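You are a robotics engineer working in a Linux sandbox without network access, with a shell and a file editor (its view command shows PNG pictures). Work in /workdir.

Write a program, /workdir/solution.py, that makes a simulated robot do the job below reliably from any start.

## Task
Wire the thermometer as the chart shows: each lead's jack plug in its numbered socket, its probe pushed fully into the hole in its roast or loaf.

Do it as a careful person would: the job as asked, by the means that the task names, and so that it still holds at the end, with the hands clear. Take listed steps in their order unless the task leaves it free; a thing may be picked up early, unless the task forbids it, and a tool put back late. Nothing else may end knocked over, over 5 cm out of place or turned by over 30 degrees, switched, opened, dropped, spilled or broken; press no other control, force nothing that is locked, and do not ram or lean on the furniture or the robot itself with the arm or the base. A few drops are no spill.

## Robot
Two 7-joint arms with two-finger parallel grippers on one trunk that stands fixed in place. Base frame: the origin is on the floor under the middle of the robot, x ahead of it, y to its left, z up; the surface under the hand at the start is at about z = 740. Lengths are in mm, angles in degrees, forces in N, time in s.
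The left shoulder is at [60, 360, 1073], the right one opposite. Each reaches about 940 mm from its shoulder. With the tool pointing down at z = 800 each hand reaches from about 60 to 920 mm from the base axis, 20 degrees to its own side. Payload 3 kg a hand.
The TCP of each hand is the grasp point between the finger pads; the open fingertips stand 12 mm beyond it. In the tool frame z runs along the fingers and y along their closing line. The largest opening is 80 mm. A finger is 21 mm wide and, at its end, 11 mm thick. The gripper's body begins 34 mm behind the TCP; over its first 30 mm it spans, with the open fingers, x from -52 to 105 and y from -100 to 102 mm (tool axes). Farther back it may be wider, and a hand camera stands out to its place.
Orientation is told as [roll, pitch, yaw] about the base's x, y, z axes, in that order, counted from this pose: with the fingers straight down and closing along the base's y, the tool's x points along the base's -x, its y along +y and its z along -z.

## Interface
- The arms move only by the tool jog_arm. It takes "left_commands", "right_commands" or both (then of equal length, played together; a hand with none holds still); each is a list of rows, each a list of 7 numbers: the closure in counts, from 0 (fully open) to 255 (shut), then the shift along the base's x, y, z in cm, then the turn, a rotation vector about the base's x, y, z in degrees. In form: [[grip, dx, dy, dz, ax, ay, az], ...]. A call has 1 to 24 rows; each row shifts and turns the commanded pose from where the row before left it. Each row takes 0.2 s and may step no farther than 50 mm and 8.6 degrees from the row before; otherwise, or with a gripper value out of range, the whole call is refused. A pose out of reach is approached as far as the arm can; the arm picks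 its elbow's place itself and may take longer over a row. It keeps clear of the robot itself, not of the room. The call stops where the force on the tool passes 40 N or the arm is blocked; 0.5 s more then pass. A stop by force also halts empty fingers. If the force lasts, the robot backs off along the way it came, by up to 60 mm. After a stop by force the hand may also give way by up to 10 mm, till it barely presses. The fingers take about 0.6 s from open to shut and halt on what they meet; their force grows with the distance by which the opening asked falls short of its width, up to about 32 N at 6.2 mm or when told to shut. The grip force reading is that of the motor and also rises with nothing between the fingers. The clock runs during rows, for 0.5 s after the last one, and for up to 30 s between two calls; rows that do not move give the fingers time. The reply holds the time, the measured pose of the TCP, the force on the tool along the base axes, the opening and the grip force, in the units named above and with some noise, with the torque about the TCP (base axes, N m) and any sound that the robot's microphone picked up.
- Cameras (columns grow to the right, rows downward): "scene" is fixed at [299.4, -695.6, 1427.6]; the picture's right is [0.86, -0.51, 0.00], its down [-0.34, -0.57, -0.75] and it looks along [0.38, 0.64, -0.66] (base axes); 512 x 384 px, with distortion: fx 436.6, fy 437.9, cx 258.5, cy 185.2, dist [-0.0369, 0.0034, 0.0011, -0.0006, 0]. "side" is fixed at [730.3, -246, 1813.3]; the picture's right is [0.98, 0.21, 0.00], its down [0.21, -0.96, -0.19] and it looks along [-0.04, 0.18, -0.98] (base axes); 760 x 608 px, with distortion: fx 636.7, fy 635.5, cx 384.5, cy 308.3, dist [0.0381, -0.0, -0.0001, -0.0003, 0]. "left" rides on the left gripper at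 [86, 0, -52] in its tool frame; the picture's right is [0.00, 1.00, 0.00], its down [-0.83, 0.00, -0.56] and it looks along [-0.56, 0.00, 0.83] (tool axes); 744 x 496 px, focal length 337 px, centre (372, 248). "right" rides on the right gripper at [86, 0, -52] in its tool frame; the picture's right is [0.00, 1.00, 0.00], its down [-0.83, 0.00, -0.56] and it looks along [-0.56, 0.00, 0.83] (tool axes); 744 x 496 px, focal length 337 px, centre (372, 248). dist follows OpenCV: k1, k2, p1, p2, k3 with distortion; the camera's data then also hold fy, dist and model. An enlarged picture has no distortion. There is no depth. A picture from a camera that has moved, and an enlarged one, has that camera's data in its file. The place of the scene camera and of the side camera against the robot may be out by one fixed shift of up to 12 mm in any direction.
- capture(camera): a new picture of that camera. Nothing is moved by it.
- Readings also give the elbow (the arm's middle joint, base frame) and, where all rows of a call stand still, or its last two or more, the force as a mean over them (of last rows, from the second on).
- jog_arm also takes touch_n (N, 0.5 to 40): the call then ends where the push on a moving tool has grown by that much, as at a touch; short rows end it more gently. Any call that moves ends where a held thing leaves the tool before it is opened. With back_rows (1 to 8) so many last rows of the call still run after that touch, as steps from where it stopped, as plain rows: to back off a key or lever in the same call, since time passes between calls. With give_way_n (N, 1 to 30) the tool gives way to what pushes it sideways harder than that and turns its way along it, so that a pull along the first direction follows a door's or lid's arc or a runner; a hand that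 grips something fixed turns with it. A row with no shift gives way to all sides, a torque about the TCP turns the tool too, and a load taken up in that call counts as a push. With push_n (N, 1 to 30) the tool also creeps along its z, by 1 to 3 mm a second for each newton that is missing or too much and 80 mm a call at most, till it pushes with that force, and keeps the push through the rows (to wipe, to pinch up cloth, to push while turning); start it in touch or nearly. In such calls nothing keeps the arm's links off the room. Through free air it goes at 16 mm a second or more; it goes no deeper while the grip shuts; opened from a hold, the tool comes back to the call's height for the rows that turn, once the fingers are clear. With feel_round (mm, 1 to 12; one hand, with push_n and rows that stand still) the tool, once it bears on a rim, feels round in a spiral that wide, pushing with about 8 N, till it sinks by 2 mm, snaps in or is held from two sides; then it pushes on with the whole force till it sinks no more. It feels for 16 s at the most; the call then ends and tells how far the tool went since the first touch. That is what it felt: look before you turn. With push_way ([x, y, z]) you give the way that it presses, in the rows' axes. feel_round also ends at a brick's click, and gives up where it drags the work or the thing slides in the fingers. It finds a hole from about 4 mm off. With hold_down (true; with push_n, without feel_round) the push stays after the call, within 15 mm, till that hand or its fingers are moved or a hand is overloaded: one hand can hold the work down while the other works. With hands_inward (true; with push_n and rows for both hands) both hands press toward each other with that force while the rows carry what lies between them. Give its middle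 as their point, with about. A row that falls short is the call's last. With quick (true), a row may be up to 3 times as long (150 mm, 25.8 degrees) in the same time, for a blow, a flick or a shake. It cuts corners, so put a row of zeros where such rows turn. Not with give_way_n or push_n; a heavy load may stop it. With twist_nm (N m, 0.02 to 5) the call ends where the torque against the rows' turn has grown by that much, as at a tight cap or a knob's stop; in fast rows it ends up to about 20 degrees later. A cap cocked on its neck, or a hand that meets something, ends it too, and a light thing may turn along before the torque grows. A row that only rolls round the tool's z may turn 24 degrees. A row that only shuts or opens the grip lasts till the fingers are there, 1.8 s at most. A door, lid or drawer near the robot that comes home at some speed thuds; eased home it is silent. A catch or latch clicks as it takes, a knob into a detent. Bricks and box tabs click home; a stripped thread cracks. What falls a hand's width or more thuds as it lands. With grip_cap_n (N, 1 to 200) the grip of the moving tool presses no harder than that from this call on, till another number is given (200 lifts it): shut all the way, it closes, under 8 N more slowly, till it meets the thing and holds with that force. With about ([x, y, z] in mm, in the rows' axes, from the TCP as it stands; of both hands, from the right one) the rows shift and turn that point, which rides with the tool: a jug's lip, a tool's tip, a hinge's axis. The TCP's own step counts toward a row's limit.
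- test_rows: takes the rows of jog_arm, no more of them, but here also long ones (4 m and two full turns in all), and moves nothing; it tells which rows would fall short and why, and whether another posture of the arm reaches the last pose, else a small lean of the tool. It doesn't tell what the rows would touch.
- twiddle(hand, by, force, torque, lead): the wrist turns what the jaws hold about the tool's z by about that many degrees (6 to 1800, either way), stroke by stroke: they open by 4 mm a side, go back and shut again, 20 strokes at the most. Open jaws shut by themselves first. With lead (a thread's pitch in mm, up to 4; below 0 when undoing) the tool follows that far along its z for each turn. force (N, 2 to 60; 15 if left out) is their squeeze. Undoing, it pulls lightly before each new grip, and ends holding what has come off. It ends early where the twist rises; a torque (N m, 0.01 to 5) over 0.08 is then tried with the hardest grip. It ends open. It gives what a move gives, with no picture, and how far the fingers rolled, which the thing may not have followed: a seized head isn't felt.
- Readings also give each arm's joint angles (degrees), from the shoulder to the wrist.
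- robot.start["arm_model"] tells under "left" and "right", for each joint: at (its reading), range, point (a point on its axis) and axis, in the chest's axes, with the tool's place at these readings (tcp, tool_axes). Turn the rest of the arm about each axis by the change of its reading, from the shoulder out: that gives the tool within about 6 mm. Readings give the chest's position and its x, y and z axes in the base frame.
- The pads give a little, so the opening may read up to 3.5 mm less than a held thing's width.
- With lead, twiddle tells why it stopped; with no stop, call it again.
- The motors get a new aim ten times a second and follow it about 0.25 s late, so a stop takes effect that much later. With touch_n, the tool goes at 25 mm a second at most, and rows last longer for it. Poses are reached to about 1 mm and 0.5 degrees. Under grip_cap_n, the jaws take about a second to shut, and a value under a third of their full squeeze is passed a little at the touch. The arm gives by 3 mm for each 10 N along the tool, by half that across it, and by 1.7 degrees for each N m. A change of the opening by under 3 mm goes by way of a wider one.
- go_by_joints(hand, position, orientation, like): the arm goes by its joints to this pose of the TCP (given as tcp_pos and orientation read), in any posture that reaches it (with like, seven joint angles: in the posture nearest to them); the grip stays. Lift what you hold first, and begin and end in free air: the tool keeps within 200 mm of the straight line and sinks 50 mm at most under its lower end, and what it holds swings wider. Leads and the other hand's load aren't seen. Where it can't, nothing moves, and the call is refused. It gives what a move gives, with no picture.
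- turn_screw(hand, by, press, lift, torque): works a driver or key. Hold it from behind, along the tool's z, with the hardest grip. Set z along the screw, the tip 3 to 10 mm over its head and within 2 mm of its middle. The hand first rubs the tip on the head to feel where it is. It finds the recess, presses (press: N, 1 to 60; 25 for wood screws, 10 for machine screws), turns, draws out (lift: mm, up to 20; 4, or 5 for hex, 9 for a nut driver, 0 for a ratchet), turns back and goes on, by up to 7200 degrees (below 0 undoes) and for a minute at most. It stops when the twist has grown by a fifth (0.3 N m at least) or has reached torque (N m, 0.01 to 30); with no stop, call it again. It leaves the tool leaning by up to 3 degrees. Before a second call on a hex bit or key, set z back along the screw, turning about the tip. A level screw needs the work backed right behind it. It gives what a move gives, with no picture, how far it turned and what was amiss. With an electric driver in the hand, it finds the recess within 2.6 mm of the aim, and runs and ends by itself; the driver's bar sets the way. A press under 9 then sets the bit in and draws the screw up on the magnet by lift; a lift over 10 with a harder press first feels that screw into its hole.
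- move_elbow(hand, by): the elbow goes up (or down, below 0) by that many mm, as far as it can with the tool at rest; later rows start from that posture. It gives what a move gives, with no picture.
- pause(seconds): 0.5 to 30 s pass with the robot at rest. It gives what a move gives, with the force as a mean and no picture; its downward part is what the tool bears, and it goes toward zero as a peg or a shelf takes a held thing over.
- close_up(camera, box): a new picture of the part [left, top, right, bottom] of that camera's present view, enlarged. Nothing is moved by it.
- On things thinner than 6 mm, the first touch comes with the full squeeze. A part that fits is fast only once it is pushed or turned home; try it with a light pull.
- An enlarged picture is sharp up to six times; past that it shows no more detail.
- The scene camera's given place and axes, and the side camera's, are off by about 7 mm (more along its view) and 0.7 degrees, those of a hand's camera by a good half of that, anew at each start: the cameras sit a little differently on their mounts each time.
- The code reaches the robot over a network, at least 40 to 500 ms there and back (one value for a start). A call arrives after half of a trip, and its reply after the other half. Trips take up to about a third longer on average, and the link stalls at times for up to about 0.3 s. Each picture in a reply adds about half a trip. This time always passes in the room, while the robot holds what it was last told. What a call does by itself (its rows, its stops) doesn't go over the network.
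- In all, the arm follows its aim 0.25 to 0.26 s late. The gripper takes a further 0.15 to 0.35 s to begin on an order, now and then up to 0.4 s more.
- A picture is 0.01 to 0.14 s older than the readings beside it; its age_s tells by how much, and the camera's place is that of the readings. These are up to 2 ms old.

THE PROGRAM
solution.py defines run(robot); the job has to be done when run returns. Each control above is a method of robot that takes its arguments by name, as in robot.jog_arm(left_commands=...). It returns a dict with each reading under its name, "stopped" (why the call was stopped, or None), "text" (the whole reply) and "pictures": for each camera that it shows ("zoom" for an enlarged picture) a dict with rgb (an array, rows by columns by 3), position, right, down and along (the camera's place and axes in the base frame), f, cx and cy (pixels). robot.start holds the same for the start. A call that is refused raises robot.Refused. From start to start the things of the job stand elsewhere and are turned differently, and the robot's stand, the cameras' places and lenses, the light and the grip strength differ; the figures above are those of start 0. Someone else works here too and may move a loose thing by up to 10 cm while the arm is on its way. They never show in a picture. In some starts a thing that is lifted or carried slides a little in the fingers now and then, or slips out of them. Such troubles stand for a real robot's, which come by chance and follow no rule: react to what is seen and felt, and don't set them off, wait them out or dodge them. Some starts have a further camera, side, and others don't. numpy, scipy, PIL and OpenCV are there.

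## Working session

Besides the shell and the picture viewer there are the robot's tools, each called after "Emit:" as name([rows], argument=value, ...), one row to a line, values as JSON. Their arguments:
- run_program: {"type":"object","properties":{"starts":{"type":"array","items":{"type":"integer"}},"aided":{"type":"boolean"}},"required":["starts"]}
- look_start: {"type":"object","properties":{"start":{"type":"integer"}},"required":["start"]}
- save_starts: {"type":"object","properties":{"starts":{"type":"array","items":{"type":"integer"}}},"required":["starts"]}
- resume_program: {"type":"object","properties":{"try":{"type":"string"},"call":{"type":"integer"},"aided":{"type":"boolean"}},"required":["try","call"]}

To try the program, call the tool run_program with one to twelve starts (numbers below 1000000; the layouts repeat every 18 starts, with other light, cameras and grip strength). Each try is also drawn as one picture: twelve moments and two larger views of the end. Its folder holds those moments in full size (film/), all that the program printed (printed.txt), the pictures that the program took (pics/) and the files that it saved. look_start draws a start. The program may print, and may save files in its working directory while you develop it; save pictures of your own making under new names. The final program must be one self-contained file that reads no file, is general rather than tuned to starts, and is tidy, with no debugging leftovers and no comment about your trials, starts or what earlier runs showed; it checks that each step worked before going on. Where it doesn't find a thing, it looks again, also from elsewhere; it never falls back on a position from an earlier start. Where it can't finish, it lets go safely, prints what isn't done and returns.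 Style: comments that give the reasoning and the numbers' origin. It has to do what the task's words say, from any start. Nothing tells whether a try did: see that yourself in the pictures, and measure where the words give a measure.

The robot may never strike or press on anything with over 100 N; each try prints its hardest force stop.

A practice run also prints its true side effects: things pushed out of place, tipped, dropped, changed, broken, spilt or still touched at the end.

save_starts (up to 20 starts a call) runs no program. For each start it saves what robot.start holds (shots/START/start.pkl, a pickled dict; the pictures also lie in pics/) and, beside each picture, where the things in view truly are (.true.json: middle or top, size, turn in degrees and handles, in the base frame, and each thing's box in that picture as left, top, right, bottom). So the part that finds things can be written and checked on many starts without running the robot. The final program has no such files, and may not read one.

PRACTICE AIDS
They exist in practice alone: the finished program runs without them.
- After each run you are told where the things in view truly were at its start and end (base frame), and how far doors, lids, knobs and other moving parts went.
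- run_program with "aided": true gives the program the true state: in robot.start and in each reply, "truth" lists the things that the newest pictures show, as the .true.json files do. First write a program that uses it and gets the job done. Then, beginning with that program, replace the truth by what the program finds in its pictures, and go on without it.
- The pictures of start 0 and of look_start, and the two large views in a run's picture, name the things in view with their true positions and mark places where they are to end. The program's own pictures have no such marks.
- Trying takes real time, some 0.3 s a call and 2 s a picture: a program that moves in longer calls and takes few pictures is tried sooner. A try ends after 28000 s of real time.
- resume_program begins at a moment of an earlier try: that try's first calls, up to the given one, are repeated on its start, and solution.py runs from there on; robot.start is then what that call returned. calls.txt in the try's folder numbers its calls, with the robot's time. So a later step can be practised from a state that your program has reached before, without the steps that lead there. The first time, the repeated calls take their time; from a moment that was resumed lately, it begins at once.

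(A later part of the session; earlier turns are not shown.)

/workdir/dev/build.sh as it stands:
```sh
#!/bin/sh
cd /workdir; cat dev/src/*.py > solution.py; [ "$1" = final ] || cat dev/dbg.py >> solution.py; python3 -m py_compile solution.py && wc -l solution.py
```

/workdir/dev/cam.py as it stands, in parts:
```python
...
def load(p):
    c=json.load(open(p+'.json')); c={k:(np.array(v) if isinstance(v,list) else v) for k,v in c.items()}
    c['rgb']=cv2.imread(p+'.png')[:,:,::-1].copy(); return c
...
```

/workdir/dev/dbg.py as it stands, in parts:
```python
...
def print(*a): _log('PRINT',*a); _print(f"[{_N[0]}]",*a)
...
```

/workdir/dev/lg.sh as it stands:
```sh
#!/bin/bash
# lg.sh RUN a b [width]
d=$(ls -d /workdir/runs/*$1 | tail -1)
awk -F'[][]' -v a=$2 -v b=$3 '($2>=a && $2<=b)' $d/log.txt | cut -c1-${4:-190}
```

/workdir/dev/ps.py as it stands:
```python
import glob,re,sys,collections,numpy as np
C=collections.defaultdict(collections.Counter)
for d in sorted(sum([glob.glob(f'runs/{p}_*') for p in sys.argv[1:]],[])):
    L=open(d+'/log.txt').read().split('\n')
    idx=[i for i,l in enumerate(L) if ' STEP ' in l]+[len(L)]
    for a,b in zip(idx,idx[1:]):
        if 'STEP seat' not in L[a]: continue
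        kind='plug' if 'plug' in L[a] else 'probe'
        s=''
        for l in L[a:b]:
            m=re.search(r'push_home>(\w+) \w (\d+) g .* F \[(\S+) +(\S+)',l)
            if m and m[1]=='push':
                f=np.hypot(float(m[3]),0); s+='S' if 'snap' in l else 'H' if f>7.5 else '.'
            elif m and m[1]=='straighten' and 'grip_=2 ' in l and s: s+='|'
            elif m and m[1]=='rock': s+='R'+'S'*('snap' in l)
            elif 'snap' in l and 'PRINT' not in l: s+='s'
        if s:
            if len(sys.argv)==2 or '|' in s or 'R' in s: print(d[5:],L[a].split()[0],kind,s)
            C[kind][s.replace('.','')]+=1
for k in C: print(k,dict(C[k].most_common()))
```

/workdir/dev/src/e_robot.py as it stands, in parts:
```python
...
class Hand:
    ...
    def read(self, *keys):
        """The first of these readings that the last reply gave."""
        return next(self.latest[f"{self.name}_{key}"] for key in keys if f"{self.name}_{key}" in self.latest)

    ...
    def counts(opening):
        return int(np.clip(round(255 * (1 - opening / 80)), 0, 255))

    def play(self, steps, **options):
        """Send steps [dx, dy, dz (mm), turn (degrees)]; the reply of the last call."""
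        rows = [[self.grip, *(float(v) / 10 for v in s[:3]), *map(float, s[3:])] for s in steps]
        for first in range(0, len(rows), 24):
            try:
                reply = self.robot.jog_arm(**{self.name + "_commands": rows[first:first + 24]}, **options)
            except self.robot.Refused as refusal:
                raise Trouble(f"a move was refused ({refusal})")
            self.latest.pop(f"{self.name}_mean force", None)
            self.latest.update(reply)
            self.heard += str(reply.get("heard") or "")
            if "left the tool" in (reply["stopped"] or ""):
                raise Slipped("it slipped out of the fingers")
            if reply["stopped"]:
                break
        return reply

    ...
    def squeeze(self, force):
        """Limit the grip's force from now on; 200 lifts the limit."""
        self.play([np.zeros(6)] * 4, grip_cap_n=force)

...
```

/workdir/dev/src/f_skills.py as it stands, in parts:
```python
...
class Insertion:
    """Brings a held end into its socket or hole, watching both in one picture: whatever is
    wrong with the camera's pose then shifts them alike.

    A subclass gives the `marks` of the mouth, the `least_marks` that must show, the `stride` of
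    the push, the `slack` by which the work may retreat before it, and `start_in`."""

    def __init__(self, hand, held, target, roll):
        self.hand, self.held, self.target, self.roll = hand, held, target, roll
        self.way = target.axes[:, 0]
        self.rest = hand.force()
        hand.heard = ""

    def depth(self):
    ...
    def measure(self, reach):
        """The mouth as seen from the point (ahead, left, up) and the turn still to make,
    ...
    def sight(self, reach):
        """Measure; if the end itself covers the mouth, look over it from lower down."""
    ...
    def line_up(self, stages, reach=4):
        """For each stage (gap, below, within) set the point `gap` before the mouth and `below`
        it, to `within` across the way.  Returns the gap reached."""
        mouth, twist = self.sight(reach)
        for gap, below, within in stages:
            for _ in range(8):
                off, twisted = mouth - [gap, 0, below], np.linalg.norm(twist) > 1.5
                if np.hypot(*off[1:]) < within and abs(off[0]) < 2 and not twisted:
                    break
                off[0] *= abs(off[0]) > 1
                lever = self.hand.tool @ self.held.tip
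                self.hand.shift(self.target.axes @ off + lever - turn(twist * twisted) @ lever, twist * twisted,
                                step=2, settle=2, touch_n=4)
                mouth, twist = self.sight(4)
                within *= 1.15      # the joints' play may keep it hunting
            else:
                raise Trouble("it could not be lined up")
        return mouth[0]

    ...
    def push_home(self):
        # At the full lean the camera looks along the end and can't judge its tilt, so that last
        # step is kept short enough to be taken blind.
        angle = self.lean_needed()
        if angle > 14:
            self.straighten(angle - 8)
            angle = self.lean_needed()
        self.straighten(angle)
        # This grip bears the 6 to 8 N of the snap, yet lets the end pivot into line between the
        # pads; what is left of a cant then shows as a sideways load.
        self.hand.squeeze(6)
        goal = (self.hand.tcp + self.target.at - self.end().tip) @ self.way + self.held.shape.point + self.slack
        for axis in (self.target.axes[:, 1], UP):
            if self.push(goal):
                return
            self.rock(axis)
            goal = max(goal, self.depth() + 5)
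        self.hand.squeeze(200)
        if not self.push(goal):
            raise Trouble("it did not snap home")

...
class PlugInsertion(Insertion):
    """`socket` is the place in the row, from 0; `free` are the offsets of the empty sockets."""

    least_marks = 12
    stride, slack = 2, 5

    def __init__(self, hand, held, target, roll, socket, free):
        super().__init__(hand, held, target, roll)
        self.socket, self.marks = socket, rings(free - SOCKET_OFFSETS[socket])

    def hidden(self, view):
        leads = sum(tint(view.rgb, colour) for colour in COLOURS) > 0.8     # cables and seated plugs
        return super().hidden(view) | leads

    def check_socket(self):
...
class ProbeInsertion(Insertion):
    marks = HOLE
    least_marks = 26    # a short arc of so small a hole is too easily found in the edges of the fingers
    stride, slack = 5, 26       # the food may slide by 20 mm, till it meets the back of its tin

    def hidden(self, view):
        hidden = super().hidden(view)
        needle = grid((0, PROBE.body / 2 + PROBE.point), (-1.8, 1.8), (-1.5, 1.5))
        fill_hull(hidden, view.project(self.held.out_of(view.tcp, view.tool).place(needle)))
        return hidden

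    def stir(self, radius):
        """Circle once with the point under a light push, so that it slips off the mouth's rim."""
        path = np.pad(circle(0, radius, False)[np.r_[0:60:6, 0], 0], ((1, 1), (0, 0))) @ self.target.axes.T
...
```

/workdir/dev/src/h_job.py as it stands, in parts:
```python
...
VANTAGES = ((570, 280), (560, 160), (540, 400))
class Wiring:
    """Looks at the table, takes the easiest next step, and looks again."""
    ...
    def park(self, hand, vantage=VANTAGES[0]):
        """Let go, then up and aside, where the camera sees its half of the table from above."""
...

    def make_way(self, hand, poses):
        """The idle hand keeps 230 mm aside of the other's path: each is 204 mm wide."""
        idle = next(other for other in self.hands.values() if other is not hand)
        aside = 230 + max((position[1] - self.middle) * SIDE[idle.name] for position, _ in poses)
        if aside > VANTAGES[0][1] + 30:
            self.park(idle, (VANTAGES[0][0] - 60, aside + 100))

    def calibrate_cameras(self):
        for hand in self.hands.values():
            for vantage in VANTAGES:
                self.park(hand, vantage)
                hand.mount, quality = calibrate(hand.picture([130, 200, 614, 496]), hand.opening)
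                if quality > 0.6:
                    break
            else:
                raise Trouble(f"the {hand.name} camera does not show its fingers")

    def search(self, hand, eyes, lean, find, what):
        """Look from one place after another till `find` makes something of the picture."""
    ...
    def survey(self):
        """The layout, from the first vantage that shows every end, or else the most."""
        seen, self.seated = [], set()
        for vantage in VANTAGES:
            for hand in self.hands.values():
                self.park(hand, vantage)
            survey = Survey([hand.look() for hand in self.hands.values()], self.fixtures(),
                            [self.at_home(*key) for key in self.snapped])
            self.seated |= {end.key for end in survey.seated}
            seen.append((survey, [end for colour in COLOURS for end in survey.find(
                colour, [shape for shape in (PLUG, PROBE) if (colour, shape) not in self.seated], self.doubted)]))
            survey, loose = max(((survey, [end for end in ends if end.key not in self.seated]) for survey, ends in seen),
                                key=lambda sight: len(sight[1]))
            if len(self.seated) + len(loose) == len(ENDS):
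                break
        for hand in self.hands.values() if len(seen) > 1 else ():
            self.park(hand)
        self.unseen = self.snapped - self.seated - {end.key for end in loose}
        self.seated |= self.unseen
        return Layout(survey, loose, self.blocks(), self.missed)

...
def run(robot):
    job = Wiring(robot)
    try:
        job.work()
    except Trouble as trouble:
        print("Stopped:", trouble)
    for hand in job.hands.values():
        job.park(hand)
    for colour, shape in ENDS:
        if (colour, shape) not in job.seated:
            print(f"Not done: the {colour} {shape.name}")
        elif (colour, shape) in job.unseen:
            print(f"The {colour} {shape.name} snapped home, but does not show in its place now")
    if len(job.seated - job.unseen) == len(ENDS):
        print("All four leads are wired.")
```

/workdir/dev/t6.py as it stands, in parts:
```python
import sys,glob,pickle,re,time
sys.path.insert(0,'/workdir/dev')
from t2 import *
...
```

```bash
cd /workdir && cat > dev/slide.py <<'E'
import glob,re,sys,numpy as np
for d in sorted(sum([glob.glob(f'runs/{p}_*') for p in sys.argv[2:]],[])):
    L=open(d+'/log.txt').read().split('\n')
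    idx=[i for i,l in enumerate(L) if ' STEP ' in l]+[len(L)]
    for a,b in zip(idx,idx[1:]):
        if 'STEP seat' not in L[a] or sys.argv[1] not in L[a]: continue
        rows=[]
        for l in L[a:b]:
            m=re.search(r'push_home>(push|squeeze) .*-> \[(\S+) .* F \[(\S+) .* T \[(\S+)',l)
            if m: rows.append((float(m[2]),float(m[3]),float(m[4]),'snap' in l))
        if rows:
            r=np.array(rows); print(d[5:],L[a].split()[0],'F',' '.join('%.1f'%-f for f in r[:,1]),'slide %.1f'%((r[-1,0]-r[0,0])-(r[-1,2]-r[0,2])),'went %.0f'%(r[-1,2]-r[0,2]))
E
python3 dev/slide.py probe 041; echo; python3 dev/slide.py plug 032 | head -48
```

```text
041_start74 [1390] F -0.1 0.6 0.7 3.3 3.4 3.9 3.4 0.8 3.4 slide 4.5 went 32
041_start74 [1476] F -0.1 -0.2 1.1 2.8 3.7 3.1 3.4 3.6 5.4 slide 3.0 went 34
041_start74 [1555] F 0.2 0.5 0.3 3.9 3.3 3.4 3.0 3.3 3.9 slide 0.6 went 36
041_start74 [1612] F 2.8 4.0 4.5 2.3 3.2 3.8 3.4 3.5 slide 3.0 went 29
041_start76 [938] F -0.1 1.6 2.3 4.4 3.3 3.0 3.1 3.0 4.0 slide 1.7 went 36
041_start76 [996] F 0.1 0.0 0.5 2.5 3.3 2.8 3.4 3.3 5.1 slide 0.4 went 36
041_start76 [1086] F 0.1 0.0 0.1 1.9 2.5 4.7 3.4 4.1 4.9 3.6 slide 1.7 went 41
041_start76 [1146] F -0.0 0.3 0.3 3.8 3.5 3.5 3.7 3.9 5.7 slide 3.0 went 35
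041_start77 [725] F 0.7 0.7 3.6 3.2 3.2 3.1 3.4 4.1 slide 0.8 went 32
041_start77 [778] F 0.0 0.3 0.7 2.6 3.2 3.2 2.8 3.3 6.3 slide 1.5 went 35
041_start77 [823] F -0.1 1.4 1.0 3.2 3.9 3.1 3.4 4.2 slide 1.3 went 33
041_start77 [908] F -0.2 0.8 1.1 3.7 3.6 3.3 3.3 3.2 slide -1.2 went 33
041_start78 [769] F -0.1 -0.1 1.0 2.7 4.3 3.2 3.8 3.1 2.9 2.7 slide 0.7 went 43
041_start78 [878] F -0.3 0.7 0.4 3.1 3.4 3.6 3.1 3.6 5.2 slide 1.6 went 34
041_start78 [1040] F 0.2 0.1 0.8 3.4 3.5 4.0 3.5 3.5 6.4 slide 2.3 went 35
041_start78 [1094] F 0.0 2.5 1.5 3.7 4.5 4.0 3.1 3.9 6.7 slide 1.0 went 34
041_start79 [495] F 0.1 2.5 2.6 3.0 4.6 3.7 3.4 5.4 slide 0.5 went 31
041_start79 [565] F -0.2 1.0 0.7 4.2 4.8 3.5 4.8 3.5 slide -1.2 went 34
041_start79 [678] F 0.0 0.1 0.1 1.2 3.4 3.5 4.0 3.6 3.5 6.3 slide 3.8 went 41
041_start79 [740] F -0.0 1.4 0.1 4.2 3.5 3.2 3.3 3.7 4.7 slide -0.5 went 36
041_start81 [320] F -0.1 1.1 4.7 4.1 4.0 3.7 3.2 6.5 slide 0.4 went 30
041_start81 [367] F 0.1 0.1 0.3 1.8 3.4 3.5 3.0 3.2 2.8 slide 0.8 went 37
041_start81 [414] F 0.2 1.9 0.9 3.8 3.2 3.7 3.4 3.5 slide 0.1 went 32
041_start81 [473] F 0.1 0.8 0.5 3.6 4.3 5.1 3.2 3.0 7.3 slide 0.9 went 36
041_start83 [2115] F 0.2 0.8 2.8 2.9 3.2 2.7 3.3 3.4 slide 1.1 went 33
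041_start83 [2178] F -0.4 1.6 1.1 4.3 3.4 4.0 3.5 3.4 slide 0.0 went 32
041_start83 [2257] F 0.3 0.3 0.3 3.7 3.5 3.5 3.3 3.4 6.6 slide 1.4 went 35

032_start54 [51] F 1.5 2.9 3.5 5.7 5.4 slide 0.9 went 7
032_start54 [117] F 0.5 3.2 6.1 6.7 6.9 slide 1.6 went 5
032_start54 [183] F 0.9 3.8 4.9 7.8 5.8 slide 2.1 went 5
032_start54 [260] F 3.0 7.0 6.6 9.4 8.4 10.6 slide -0.1 went 6
032_start56 [56] F 1.8 0.9 2.8 6.0 5.3 5.5 slide -0.5 went 8
032_start56 [121] F 2.5 5.7 7.6 5.5 7.3 slide 0.0 went 6
032_start56 [194] F 2.9 6.5 8.4 6.0 8.2 slide 0.8 went 6
032_start56 [297] F 2.4 1.8 3.6 6.5 5.8 5.8 slide -0.8 went 9
032_start57 [58] F 1.9 4.4 5.3 6.3 5.8 slide -0.9 went 6
032_start57 [114] F 3.1 4.9 8.2 8.2 9.6 9.0 1.9 5.5 slide 1.5 went 9
032_start57 [187] F 4.1 5.9 7.6 5.9 6.6 slide 0.0 went 6
032_start57 [268] F 2.8 3.4 5.3 9.8 8.3 10.5 9.5 5.8 6.2 slide 0.5 went 12
032_start60 [60] F 2.3 4.7 7.2 5.6 slide 0.6 went 5
032_start60 [119] F 2.8 4.0 6.5 6.1 6.3 slide 0.1 went 6
032_start60 [175] F 3.1 5.1 7.1 5.9 5.9 slide 0.4 went 6
032_start60 [236] F 2.6 3.5 6.2 9.2 6.9 slide 0.6 went 7
032_start61 [80] F 2.2 5.0 7.1 5.7 slide -2.0 went 6
032_start61 [300] F 4.0 6.9 8.3 7.5 slide 0.6 went 5
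032_start61 [382] F 4.0 7.1 8.5 8.6 8.7 8.7 7.6 7.9 8.4 10.4 8.5 slide 0.0 went 17
032_start61 [632] F 3.0 5.8 5.9 5.5 slide 0.5 went 5
032_start61 [951] F 2.1 5.5 5.8 4.8 slide -0.5 went 6
032_start62 [59] F 2.8 2.8 4.6 7.0 6.5 slide 0.5 went 7
032_start62 [115] F 3.0 4.5 6.2 6.8 7.1 7.7 7.1 9.1 8.8 7.0 8.3 8.4 7.4 6.3 slide 2.8 went 21
032_start62 [197] F 2.2 5.1 6.2 6.3 5.5 5.1 slide 1.1 went 7
032_start62 [269] F 1.8 3.7 5.9 7.7 6.0 slide -0.5 went 6
032_start64 [57] F 1.8 3.0 5.8 6.6 5.7 slide 0.0 went 6
032_start64 [121] F 2.2 4.8 7.8 5.7 slide -0.8 went 6
032_start64 [197] F 2.5 3.1 8.6 5.6 6.7 9.0 6.9 8.8 8.6 4.1 8.8 6.5 9.5 8.6 8.3 slide 0.2 went 23
032_start64 [290] F 2.0 3.3 6.1 8.0 7.2 5.3 6.4 7.6 slide -0.8 went 13
032_start64 [371] F 2.6 1.9 4.4 6.4 6.1 6.0 slide 1.1 went 9
032_start65 [60] F 1.7 4.1 6.5 6.6 7.3 slide -1.3 went 6
032_start65 [117] F 1.7 4.1 6.3 5.9 6.1 slide 0.9 went 7
032_start65 [188] F 2.2 5.7 6.2 9.7 8.6 8.8 slide -1.1 went 8
032_start65 [280] F 2.4 4.1 6.3 5.8 6.0 slide 0.4 went 6
032_start67 [60] F 1.9 3.8 7.5 5.6 4.4 slide -0.4 went 7
032_start67 [121] F 1.6 3.5 5.1 5.9 5.7 slide -0.1 went 6
032_start67 [199] F 4.0 5.2 4.3 5.9 slide 0.3 went 4
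032_start67 [275] F 4.3 3.8 8.1 6.0 slide -0.9 went 4
032_start68 [61] F 2.0 4.0 6.8 8.2 5.7 slide 1.3 went 6
032_start68 [119] F 1.9 4.3 6.5 5.5 5.4 slide 1.8 went 6
032_start68 [186] F 3.6 6.8 5.8 5.8 slide 1.6 went 5
032_start68 [246] F 2.7 5.2 8.2 6.7 6.6 slide 1.3 went 6
032_start69 [62] F 1.7 4.8 7.7 7.9 7.9 7.3 slide -1.1 went 8
032_start69 [127] F 3.8 5.4 6.0 6.1 slide -0.8 went 5
032_start69 [187] F 3.1 4.7 7.6 5.7 slide 1.7 went 5
032_start69 [280] F 1.8 2.2 4.9 7.2 5.8 7.2 slide 0.7 went 8
032_start73 [57] F 2.7 5.6 5.5 6.0 7.8 slide 0.6 went 6
032_start73 [141] F 4.1 5.3 5.9 6.1 6.3 slide -0.6 went 7
```

```bash
cd /workdir && dev/lg.sh 041_start84 1170 1180 220 | grep -v "circ"; echo; dev/lg.sh 041_start79 658 668 220| grep -v circ; echo; dev/lg.sh 041_start78 1005 1028 200 | grep -v "circ" | head -50
```

```text
[1170] grasp r 11 g 194 [-1 -1.8 -31.7] [0 0 -1] touch=6 -> [611.4 69.5 768.3] [0 -25 113] F [-0.1 -0 -0.3] w 19.0 T [608 81 747] 90
[1171] fit red plug [609 80.9 746.9] yaw 112.0 up 2.4 q 0.79 tool [-1.5 -1.1 25.4] lean 22.4 err [2.5 -0.9 0 ] 90
[1172] grasp r 3 g 194 [0.1 2.2 -0.4] [0 0 -1] touch=6 -> [612.2 71.3 767.8] [0 -25 112] F [0.1 -0.1 0.3] w 19.0 T [608 81 747] 90
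[1173] fit red plug [608.7 80.1 745.1] yaw 112.2 up 1.0 q 0.82 tool [0.6 -0.2 24.7] lean 23.9 err [1.9 -0.3 -1.9] 90
[1174] close_at>touch_down r 24 g 194 [0 0 -14.2] touch=3 -> [613.1 72.5 755.2] [0 -25 112] F [-0.4 -0.2 0.5] w 19.0 row 24 changed by as much as was asked; the comm T [608 81 747] 90
[1175] close_at>open_to r 2 g 255 [0 0 0] -> [613.2 72.5 755.2] [0 -25 112] F [0 -0.3 0 ] w 11.6 T [609 82 747] 90
[1176] carry r 5 g 255 [0 0 59.8] touch=8 -> [612.8 73.7 814.6] [0 -25 112] F [-1 -0.2 -0.4] w 2.3 T [619 81 747] 92
[1176] PRINT red plug: it is no longer in the fingers
[1177] park>aim_camera l 8 g 0 [60.8 -211.3 1.8] -> [586.8 389.3 1000.8] [0 12 0] F [1.3 -2.8 0 ] w 80.1 row 2 (right hand): the held thing left the tool T [621 81 747] 90
[1177] AGAIN 4 [0 0 0] 0.0 [0 0 0] [0 0 0] [0 0 0] [0 0 0]
[1177] PRINT Going by the last sight, since it slipped out of the fingers
[1178] park>aim_camera l 8 g 0 [56.5 -199 0.5] -> [641.8 192.2 1000.4] [0 12 0] F [0.8 0.4 0.3] w 80.1 T [621 81 747] 90
[1179] park>open_to r 2 g 226 [0 0 0] -> [613 72 815.1] [0 -25 112] F [-0.2 0.2 -0.1] w 10.3 T [621 81 747] 90
[1180] survey>park r 6 g 226 [-10 0 84.9] -> [601.8 72.8 899.5] [0 -25 112] F [0.3 1.1 0 ] w 10.3 T [621 81 747] 90

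[658] grasp>come_down r 10 g 188 [-63.2 267.4 -100.7] [-12 -26 -48] -> [582 -3.4 898.5] [0 -16 -50] F [0.4 -0.3 -0.4] w 21.0 T [605 -28 748] 90
[659] come_down><genexpr> r 24 g 188 [1.1 -0.8 -98.5] touch=6 -> [584.3 -3.4 801.5] [0 -16 -50] F [-0.1 0.2 0.3] w 21.0 T [605 -28 748] 90
[660] fit yellow probe [591.4 -13.4 747.2] yaw -47.8 up 0.0 q 0.91 tool [3.5 -0.3 54.1] lean 16.2 err [0 -0.3 -0.8] 90
[661] grasp r 11 g 188 [-0.6 -0.2 -31 ] [0 0 2] touch=6 -> [582.7 -4.8 768.3] [0 -16 -48] F [-0.2 -0.2 0.1] w 21.0 T [605 -28 748] 90
[662] fit yellow probe [590.9 -12.8 748.4] yaw -47.9 up 0.2 q 0.96 tool [-6.2 0.5 24.2] lean 15.8 err [-0.7 -0.3 0.4] 90
[663] close_at>touch_down r 24 g 188 [0 0 -14.2] touch=3 -> [583.2 -4 754.8] [0 -16 -48] F [-0.4 -0.2 -0.2] w 21.0 T [605 -28 748] 90
[664] close_at>touch_down r 7 g 188 [0 0 -4.1] touch=3 -> [582.8 -4.2 754.8] [0 -16 -48] F [0.4 -1.1 0.3] w 21.0 row 4 changed by as much as was asked; the comma T [605 -28 748] 90
[665] close_at>open_to r 2 g 255 [0 0 0] -> [583 -4.3 754.8] [0 -16 -48] F [-0.1 -0.2 0.1] w 13.7 T [605 -28 748] 90
[666] carry r 6 g 255 [0 0 60.2] touch=8 -> [582.1 -5.1 804.4] [0 -16 -48] F [-0.4 0.3 0.3] w 0.3 row 5 (right hand): the held thing left the tool T [602 -25 748] 90
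[666] PRINT yellow probe: it slipped out of the fingers
[667] park>aim_camera l 9 g 0 [57.4 -248.9 0.6] -> [642.9 285.9 1002.5] [0 12 0] F [0 -0.4 -0.3] w 80.3 T [602 -25 748] 90
[668] park>open_to r 2 g 225 [0 0 0] -> [582.1 -4.9 804.3] [0 -16 -48] F [0.2 -0 -0 ] w 9.9 T [602 -25 748] 90

[1005] fit blue probe [662.6 -178.6 783 ] yaw 2.5 up 0.1 q 0.83 tool [-11 -0.1 8.6] lean 22.3 err [0.6 1.2 0 ] 90
[1005] off [11.1 0.3 2.3] twist [0.1 0.1 -0 ]
[1006] start_in>line_up r 5 g 255 [4 0.5 2.3] touch=4 -> [654.6 -179.7 788.7] [0 -22 2] F [-0.2 -0.3 -0.4] w 13.9 T [686 -178 785] 90
[1007] fit blue probe [666 -178.9 782.9] yaw 2.5 up 0.0 q 0.84 tool [-11 -0.1 8.6] lean 22.3 err [-0 0 -2.1] 90
[1008] line_up>sight r 5 g 255 [-3 -0.1 -3 ] touch=4 -> [650.4 -179.1 784.2] [0 -22 2] F [0.1 0 0.1] w 13.8 T [683 -178 782] 90
[1009] fit blue probe [664.5 -177.9 782.7] yaw 2.5 up 0.1 q 0.83 tool [-11.1 -0.1 8.7] lean 22.2 err [1.5 0.9 0.7] 90
[1009] off [9 -1.2 3.3] twist [0.4 0.1 -0 ]
[1010] start_in>line_up r 5 g 255 [2.1 -1.1 3.3] touch=4 -> [653.1 -178.4 789.4] [0 -22 2] F [-0 -0.3 -0.3] w 13.8 T [685 -178 785] 90
[1011] fit blue probe [666.1 -179.4 783.9] yaw 2.5 up -0.0 q 0.84 tool [-11 -0.1 8.6] lean 22.3 err [1.1 -0.6 -1.1] 90
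[1012] line_up>sight r 5 g 255 [-3 -0.1 -3 ] touch=4 -> [650.3 -179.1 785.7] [0 -22 2] F [0.1 -0.3 -0.3] w 13.9 T [682 -179 782] 90
[1013] fit blue probe [662.6 -178.8 781.1] yaw 2.5 up 0.0 q 0.83 tool [-11 -0.1 8.6] lean 22.3 err [0.6 1 -0.9] 90
[1013] off [10.8 -0 3 ] twist [0.2 0 0 ]
[1014] start_in>line_up r 5 g 255 [3.8 0.1 3 ] touch=4 -> [653.1 -179.9 788.4] [0 -22 2] F [-0.3 0.2 -0.1] w 13.8 T [685 -178 784] 90
[1015] fit blue probe [664.7 -178.5 783.8] yaw 2.5 up -0.0 q 0.83 tool [-11 -0.1 8.6] lean 22.3 err [-0.3 0.4 -0.2] 90
[1016] line_up>sight r 5 g 255 [-3 -0.1 -3 ] touch=4 -> [650.6 -181 786.5] [0 -22 2] F [0 -0.4 0.1] w 13.8 T [683 -180 783] 90
[1017] fit blue probe [663.6 -179 782.9] yaw 2.5 up 0.1 q 0.83 tool [-11 -0.1 8.6] lean 22.3 err [0.7 1.9 -0 ] 90
[1017] off [9.8 0.5 2.3] twist [0.3 0.1 -0.1]
[1018] start_in>line_up r 4 g 255 [2.7 0.6 2.3] touch=4 -> [653.1 -181 787.3] [0 -22 2] F [0.2 -0.3 -0.2] w 13.8 T [685 -180 784] 90
[1019] fit blue probe [666.5 -179.4 783.9] yaw 2.4 up 0.1 q 0.83 tool [-10.9 -0.1 8.6] lean 22.3 err [1.6 1.4 -0 ] 90
[1020] line_up>sight r 5 g 255 [-3 -0.1 -3 ] touch=4 -> [650.6 -181 786 ] [0 -22 2] F [-0.2 -0 -0.2] w 13.8 T [682 -178 782] 90
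[1021] fit blue probe [663.2 -178.9 781.4] yaw 2.6 up -0.1 q 0.81 tool [-11 -0.1 8.6] lean 22.3 err [1.1 -0.1 -0.6] 90
[1021] off [10.1 -0.7 3.3] twist [0.3 -0.1 -0.1]
[1022] squeeze r 4 g 255 [0 0 0] grip_=200 -> [650.6 -181 786 ] [0 -22 2] F [-0 -0.2 -0.4] w 13.8 T [682 -178 782] 90
[1023] r 6 g 255 [-19.6 -0.9 0 ] touch=12 -> [631 -178.8 782.7] [0 -22 2] F [-0.8 -0.5 0.1] w 13.8 T [662 -178 780] 90
[1024] put_back>carry r 1 g 255 [0.1 -1.7 1.6] [0 0 0] touch=8 -> [631.6 -180.7 786.2] [0 -22 2] F [0.1 0.7 -0.5] w 13.9 T [663 -180 782] 90
[1025] put_back>carry r 4 g 255 [-17.2 -0.6 28.8] touch=8 -> [612.6 -182.1 814.5] [0 -22 2] F [0.6 -0.3 -0.6] w 13.9 T [645 -181 811] 89
[1026] put_back>carry r 13 g 255 [-9.3 -77.6 0.5] [3 6 -68] touch=8 -> [605.2 -259.5 817.4] [0 -16 -66] F [0.3 0.3 0.2] w 13.9 T [618 -289 809] 84
[1027] put_back>carry r 1 g 255 [-1.9 -0.2 -2.4] [0 0 0] touch=8 -> [603.1 -259.5 813.5] [0 -16 -67] F [-0.2 -0.1 -1.1] w 13.9 T [615 -288 806] 83
[1028] put_back>set_down r 15 g 255 [0 0 -57.3] touch=4 -> [601.4 -260.9 755.3] [0 -16 -67] F [-0.6 0.2 0.2] w 13.9 T [615 -289 749] 83
[1028] PRINT blue probe: it could not be lined up
```

```bash
cd /workdir && python3 dev/ps.py 038 | tail -2 | cut -c1-900; python3 dev/ps.py 029 031 | tail -12 | cut -c1-400; ls runs | sed 's/_start.*//' | uniq -c | tail -12; cat dev/x6g.py | head -60; cat dev/xb.sh
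```

```text
plug {'R|s': 11, 's': 9, 'RS|': 2, 'R|': 1, 'R|R|R|': 1, 'R|R|RS|': 1}
probe {'R|R|s': 10, 'R|R|R|': 10, 'R|s': 2, 'R|RS|': 2, 's': 1, 'R|R|RS|': 1, 'R|R|R|s': 1}
029_start42 [189] plug .............|||........H
029_start43 [16] plug ...HHHH|.S
031_start46 [18] plug ..HHHH|HHHS
031_start46 [104] plug .HHHH|........
031_start48 [264] probe H...HH|HHHH
031_start48 [360] probe ....HHHH|H
031_start48 [489] probe .....HHHH|HHHS
031_start63 [180] plug ..HHHH|.HHS
plug {'S': 75, 'HS': 15, 'HHS': 2, '|||H': 1, 'HHHH|S': 1, 'HHHH|HHHS': 1, 'HHHH|': 1, 's': 1, 'HHHH|HHS': 1}
probe {'S': 91, 's': 2, 'HHHHS': 1, 'HS': 1, 'HHH|HHHH': 1, 'HHHH|H': 1, 'HHHH|HHHS': 1}
      2 030
     12 031
     12 032
      1 033
      1 034
      1 035
      1 036
      1 037
      6 038
      1 039
      1 040
     12 041
DP=3.5;DYAW=0;CAP=5;OPT={};TH=0.7;GAIN=2


def run(robot):
    latest=dict(robot.start)
    name=[n for n in HANDS if latest[n+'_gripper_width']<20][0]
    hand=Hand(robot,name,latest); hand.grip=255
    way=frame(heading(np.cross(hand.tool[:,1],UP)))[:,0]; way*=np.sign(way[0])
    def tr(tag):
        r=robot.capture(camera=name); T={t['name']:t for t in r['truth']}
        t=min((t for t in T.values() if 'plug' in t['name'] or t['name'].endswith('probe')),key=lambda t:np.linalg.norm(np.array(t['centre'])-hand.tcp))
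        f=min((t for t in T.values() if 'loaf' in t['name'] or 'roast' in t['name'] and 'tin' not in t['name'] or 'therm' in t['name']),key=lambda f:abs(f['centre'][1]-t['centre'][1]))
        _print(tag,'F',np.array(hand.read('mean force','wrist_force')),hand.tcp,hand.opening,'tilt',t['tilt'],'f',f['centre'][0],f['yaw'],'gap',f['centre'][0]-t['centre'][0],hand.heard)
        return t
    Z=[np.zeros(6)]
    t=tr('start')
    hand.play(Z*4,grip_cap_n=2); hand.play(Z*4,grip_cap_n=CAP); hand.play([np.r_[0,0,0,np.cross(UP,way)*DP/3]]*3+Z,about=(np.array(t['centre'])+way*24-hand.tcp).tolist())
    if DYAW: hand.play([np.r_[0,0,0,0,0,DYAW/3]]*3+Z,about=(np.array(t['centre'])+way*30-hand.tcp).tolist()); way=turn(UP*DYAW)@way
    tr('inj')
    for k in range(14):
        r=hand.play([np.r_[way*5/4,0,0,0]]*4+Z*4,**OPT); tr('push')
        if 'snap' in hand.heard: break
        load=np.array(hand.read('mean force')); side=load-way*(load@way)
        if np.linalg.norm(side)>TH: hand.shift(np.clip(side/GAIN,-1.5,1.5),settle=1)
#!/bin/sh
# xb.sh FILE: library + experiment (defines run) + harness
cd /workdir; cat dev/src/*.py $1 dev/dbg.py > solution.py; python3 -m py_compile solution.py
```

```bash
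cd /workdir && python3 - <<'E'
import sys
sys.path.insert(0,'/workdir/dev'); from sub import *
sub('f_skills.py',
('''    A subclass gives the `marks` of the mouth, the `least_marks` that must show, the `stride` of
    the push, the `slack` by which the work may retreat before it, and `start_in`."""''',
'''    A subclass gives the `marks` of the mouth and the `least_marks` that must show; for the push
    home its `stride`, the grip's `pinch` and the `slack` by which the work may retreat; and
    `start_in`."""'''),
('''        # This grip bears the 6 to 8 N of the snap, yet lets the end pivot into line between the
        # pads; what is left of a cant then shows as a sideways load.
        self.hand.squeeze(6)
''','''        self.hand.squeeze(self.pinch)
'''),
('''    stride, slack = 2, 5
''','''    stride, slack = 2, 5
    pinch = 200         # the snap takes 6 to 8 N, and the pads bear only 0.7 N for each N of grip
'''),
('''    stride, slack = 5, 26       # the food may slide by 20 mm, till it meets the back of its tin
''','''    stride, slack = 5, 26       # the food may slide by 20 mm, till it meets the back of its tin
    pinch = 8           # bears the needle's 3 to 4 N, yet lets it pivot into line between the pads
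'''),
('''            for _ in range(8):
                off, twisted = mouth - [gap, 0, below], np.linalg.norm(twist) > 1.5''','''            for attempt in range(8):
                off, twisted = mouth - [gap, 0, below], np.linalg.norm(twist) > 1.5'''),
('''                mouth, twist = self.sight(4)
                within *= 1.15 ''','''                seen = self.measure(4)
                if seen is None and attempt > 0 and not below:
                    return gap      # whenever it is in line it covers the mouth: the rest is felt
                mouth, twist = seen or self.sight(4)
                within *= 1.15 '''))
sub('e_robot.py',('''            if "left the tool" in (reply["stopped"] or ""):''','''            if "left the tool" in (reply["stopped"] or "") and self.grip == self.counts(0):'''))
sub('h_job.py',('''    def make_way(self, hand, poses):''','''    def park_both(self, vantage=VANTAGES[0]):
        for hand in sorted(self.hands.values(), key=lambda hand: hand.opening):     # the one at work first
            self.park(hand, vantage)

    def make_way(self, hand, poses):'''),
('''        for hand in self.hands.values():
            self.park(hand)
        if len(self.free''','''        self.park_both()
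        if len(self.free'''),
('''            for hand in self.hands.values():
                self.park(hand, vantage)
            survey =''','''            self.park_both(vantage)
            survey ='''),
('''        for hand in self.hands.values() if len(seen) > 1 else ():
            self.park(hand)
''','''        if len(seen) > 1:
            self.park_both()
'''),
('''    for hand in job.hands.values():
        job.park(hand)
''','''    job.park_both()
'''))
s=open('dev/dbg.py').read()
s+='''
_ch0=Wiring.choose
def _capped(s,l):
    if _N[0]>1150 or sum('did not snap' in x for x in _LOG)>3: print('CAP'); return None
    return _ch0(s,l)
Wiring.choose=_capped
'''
open('dev/dbg.py','w').write(s)
E
dev/build.sh
```

```text
1960 solution.py
```

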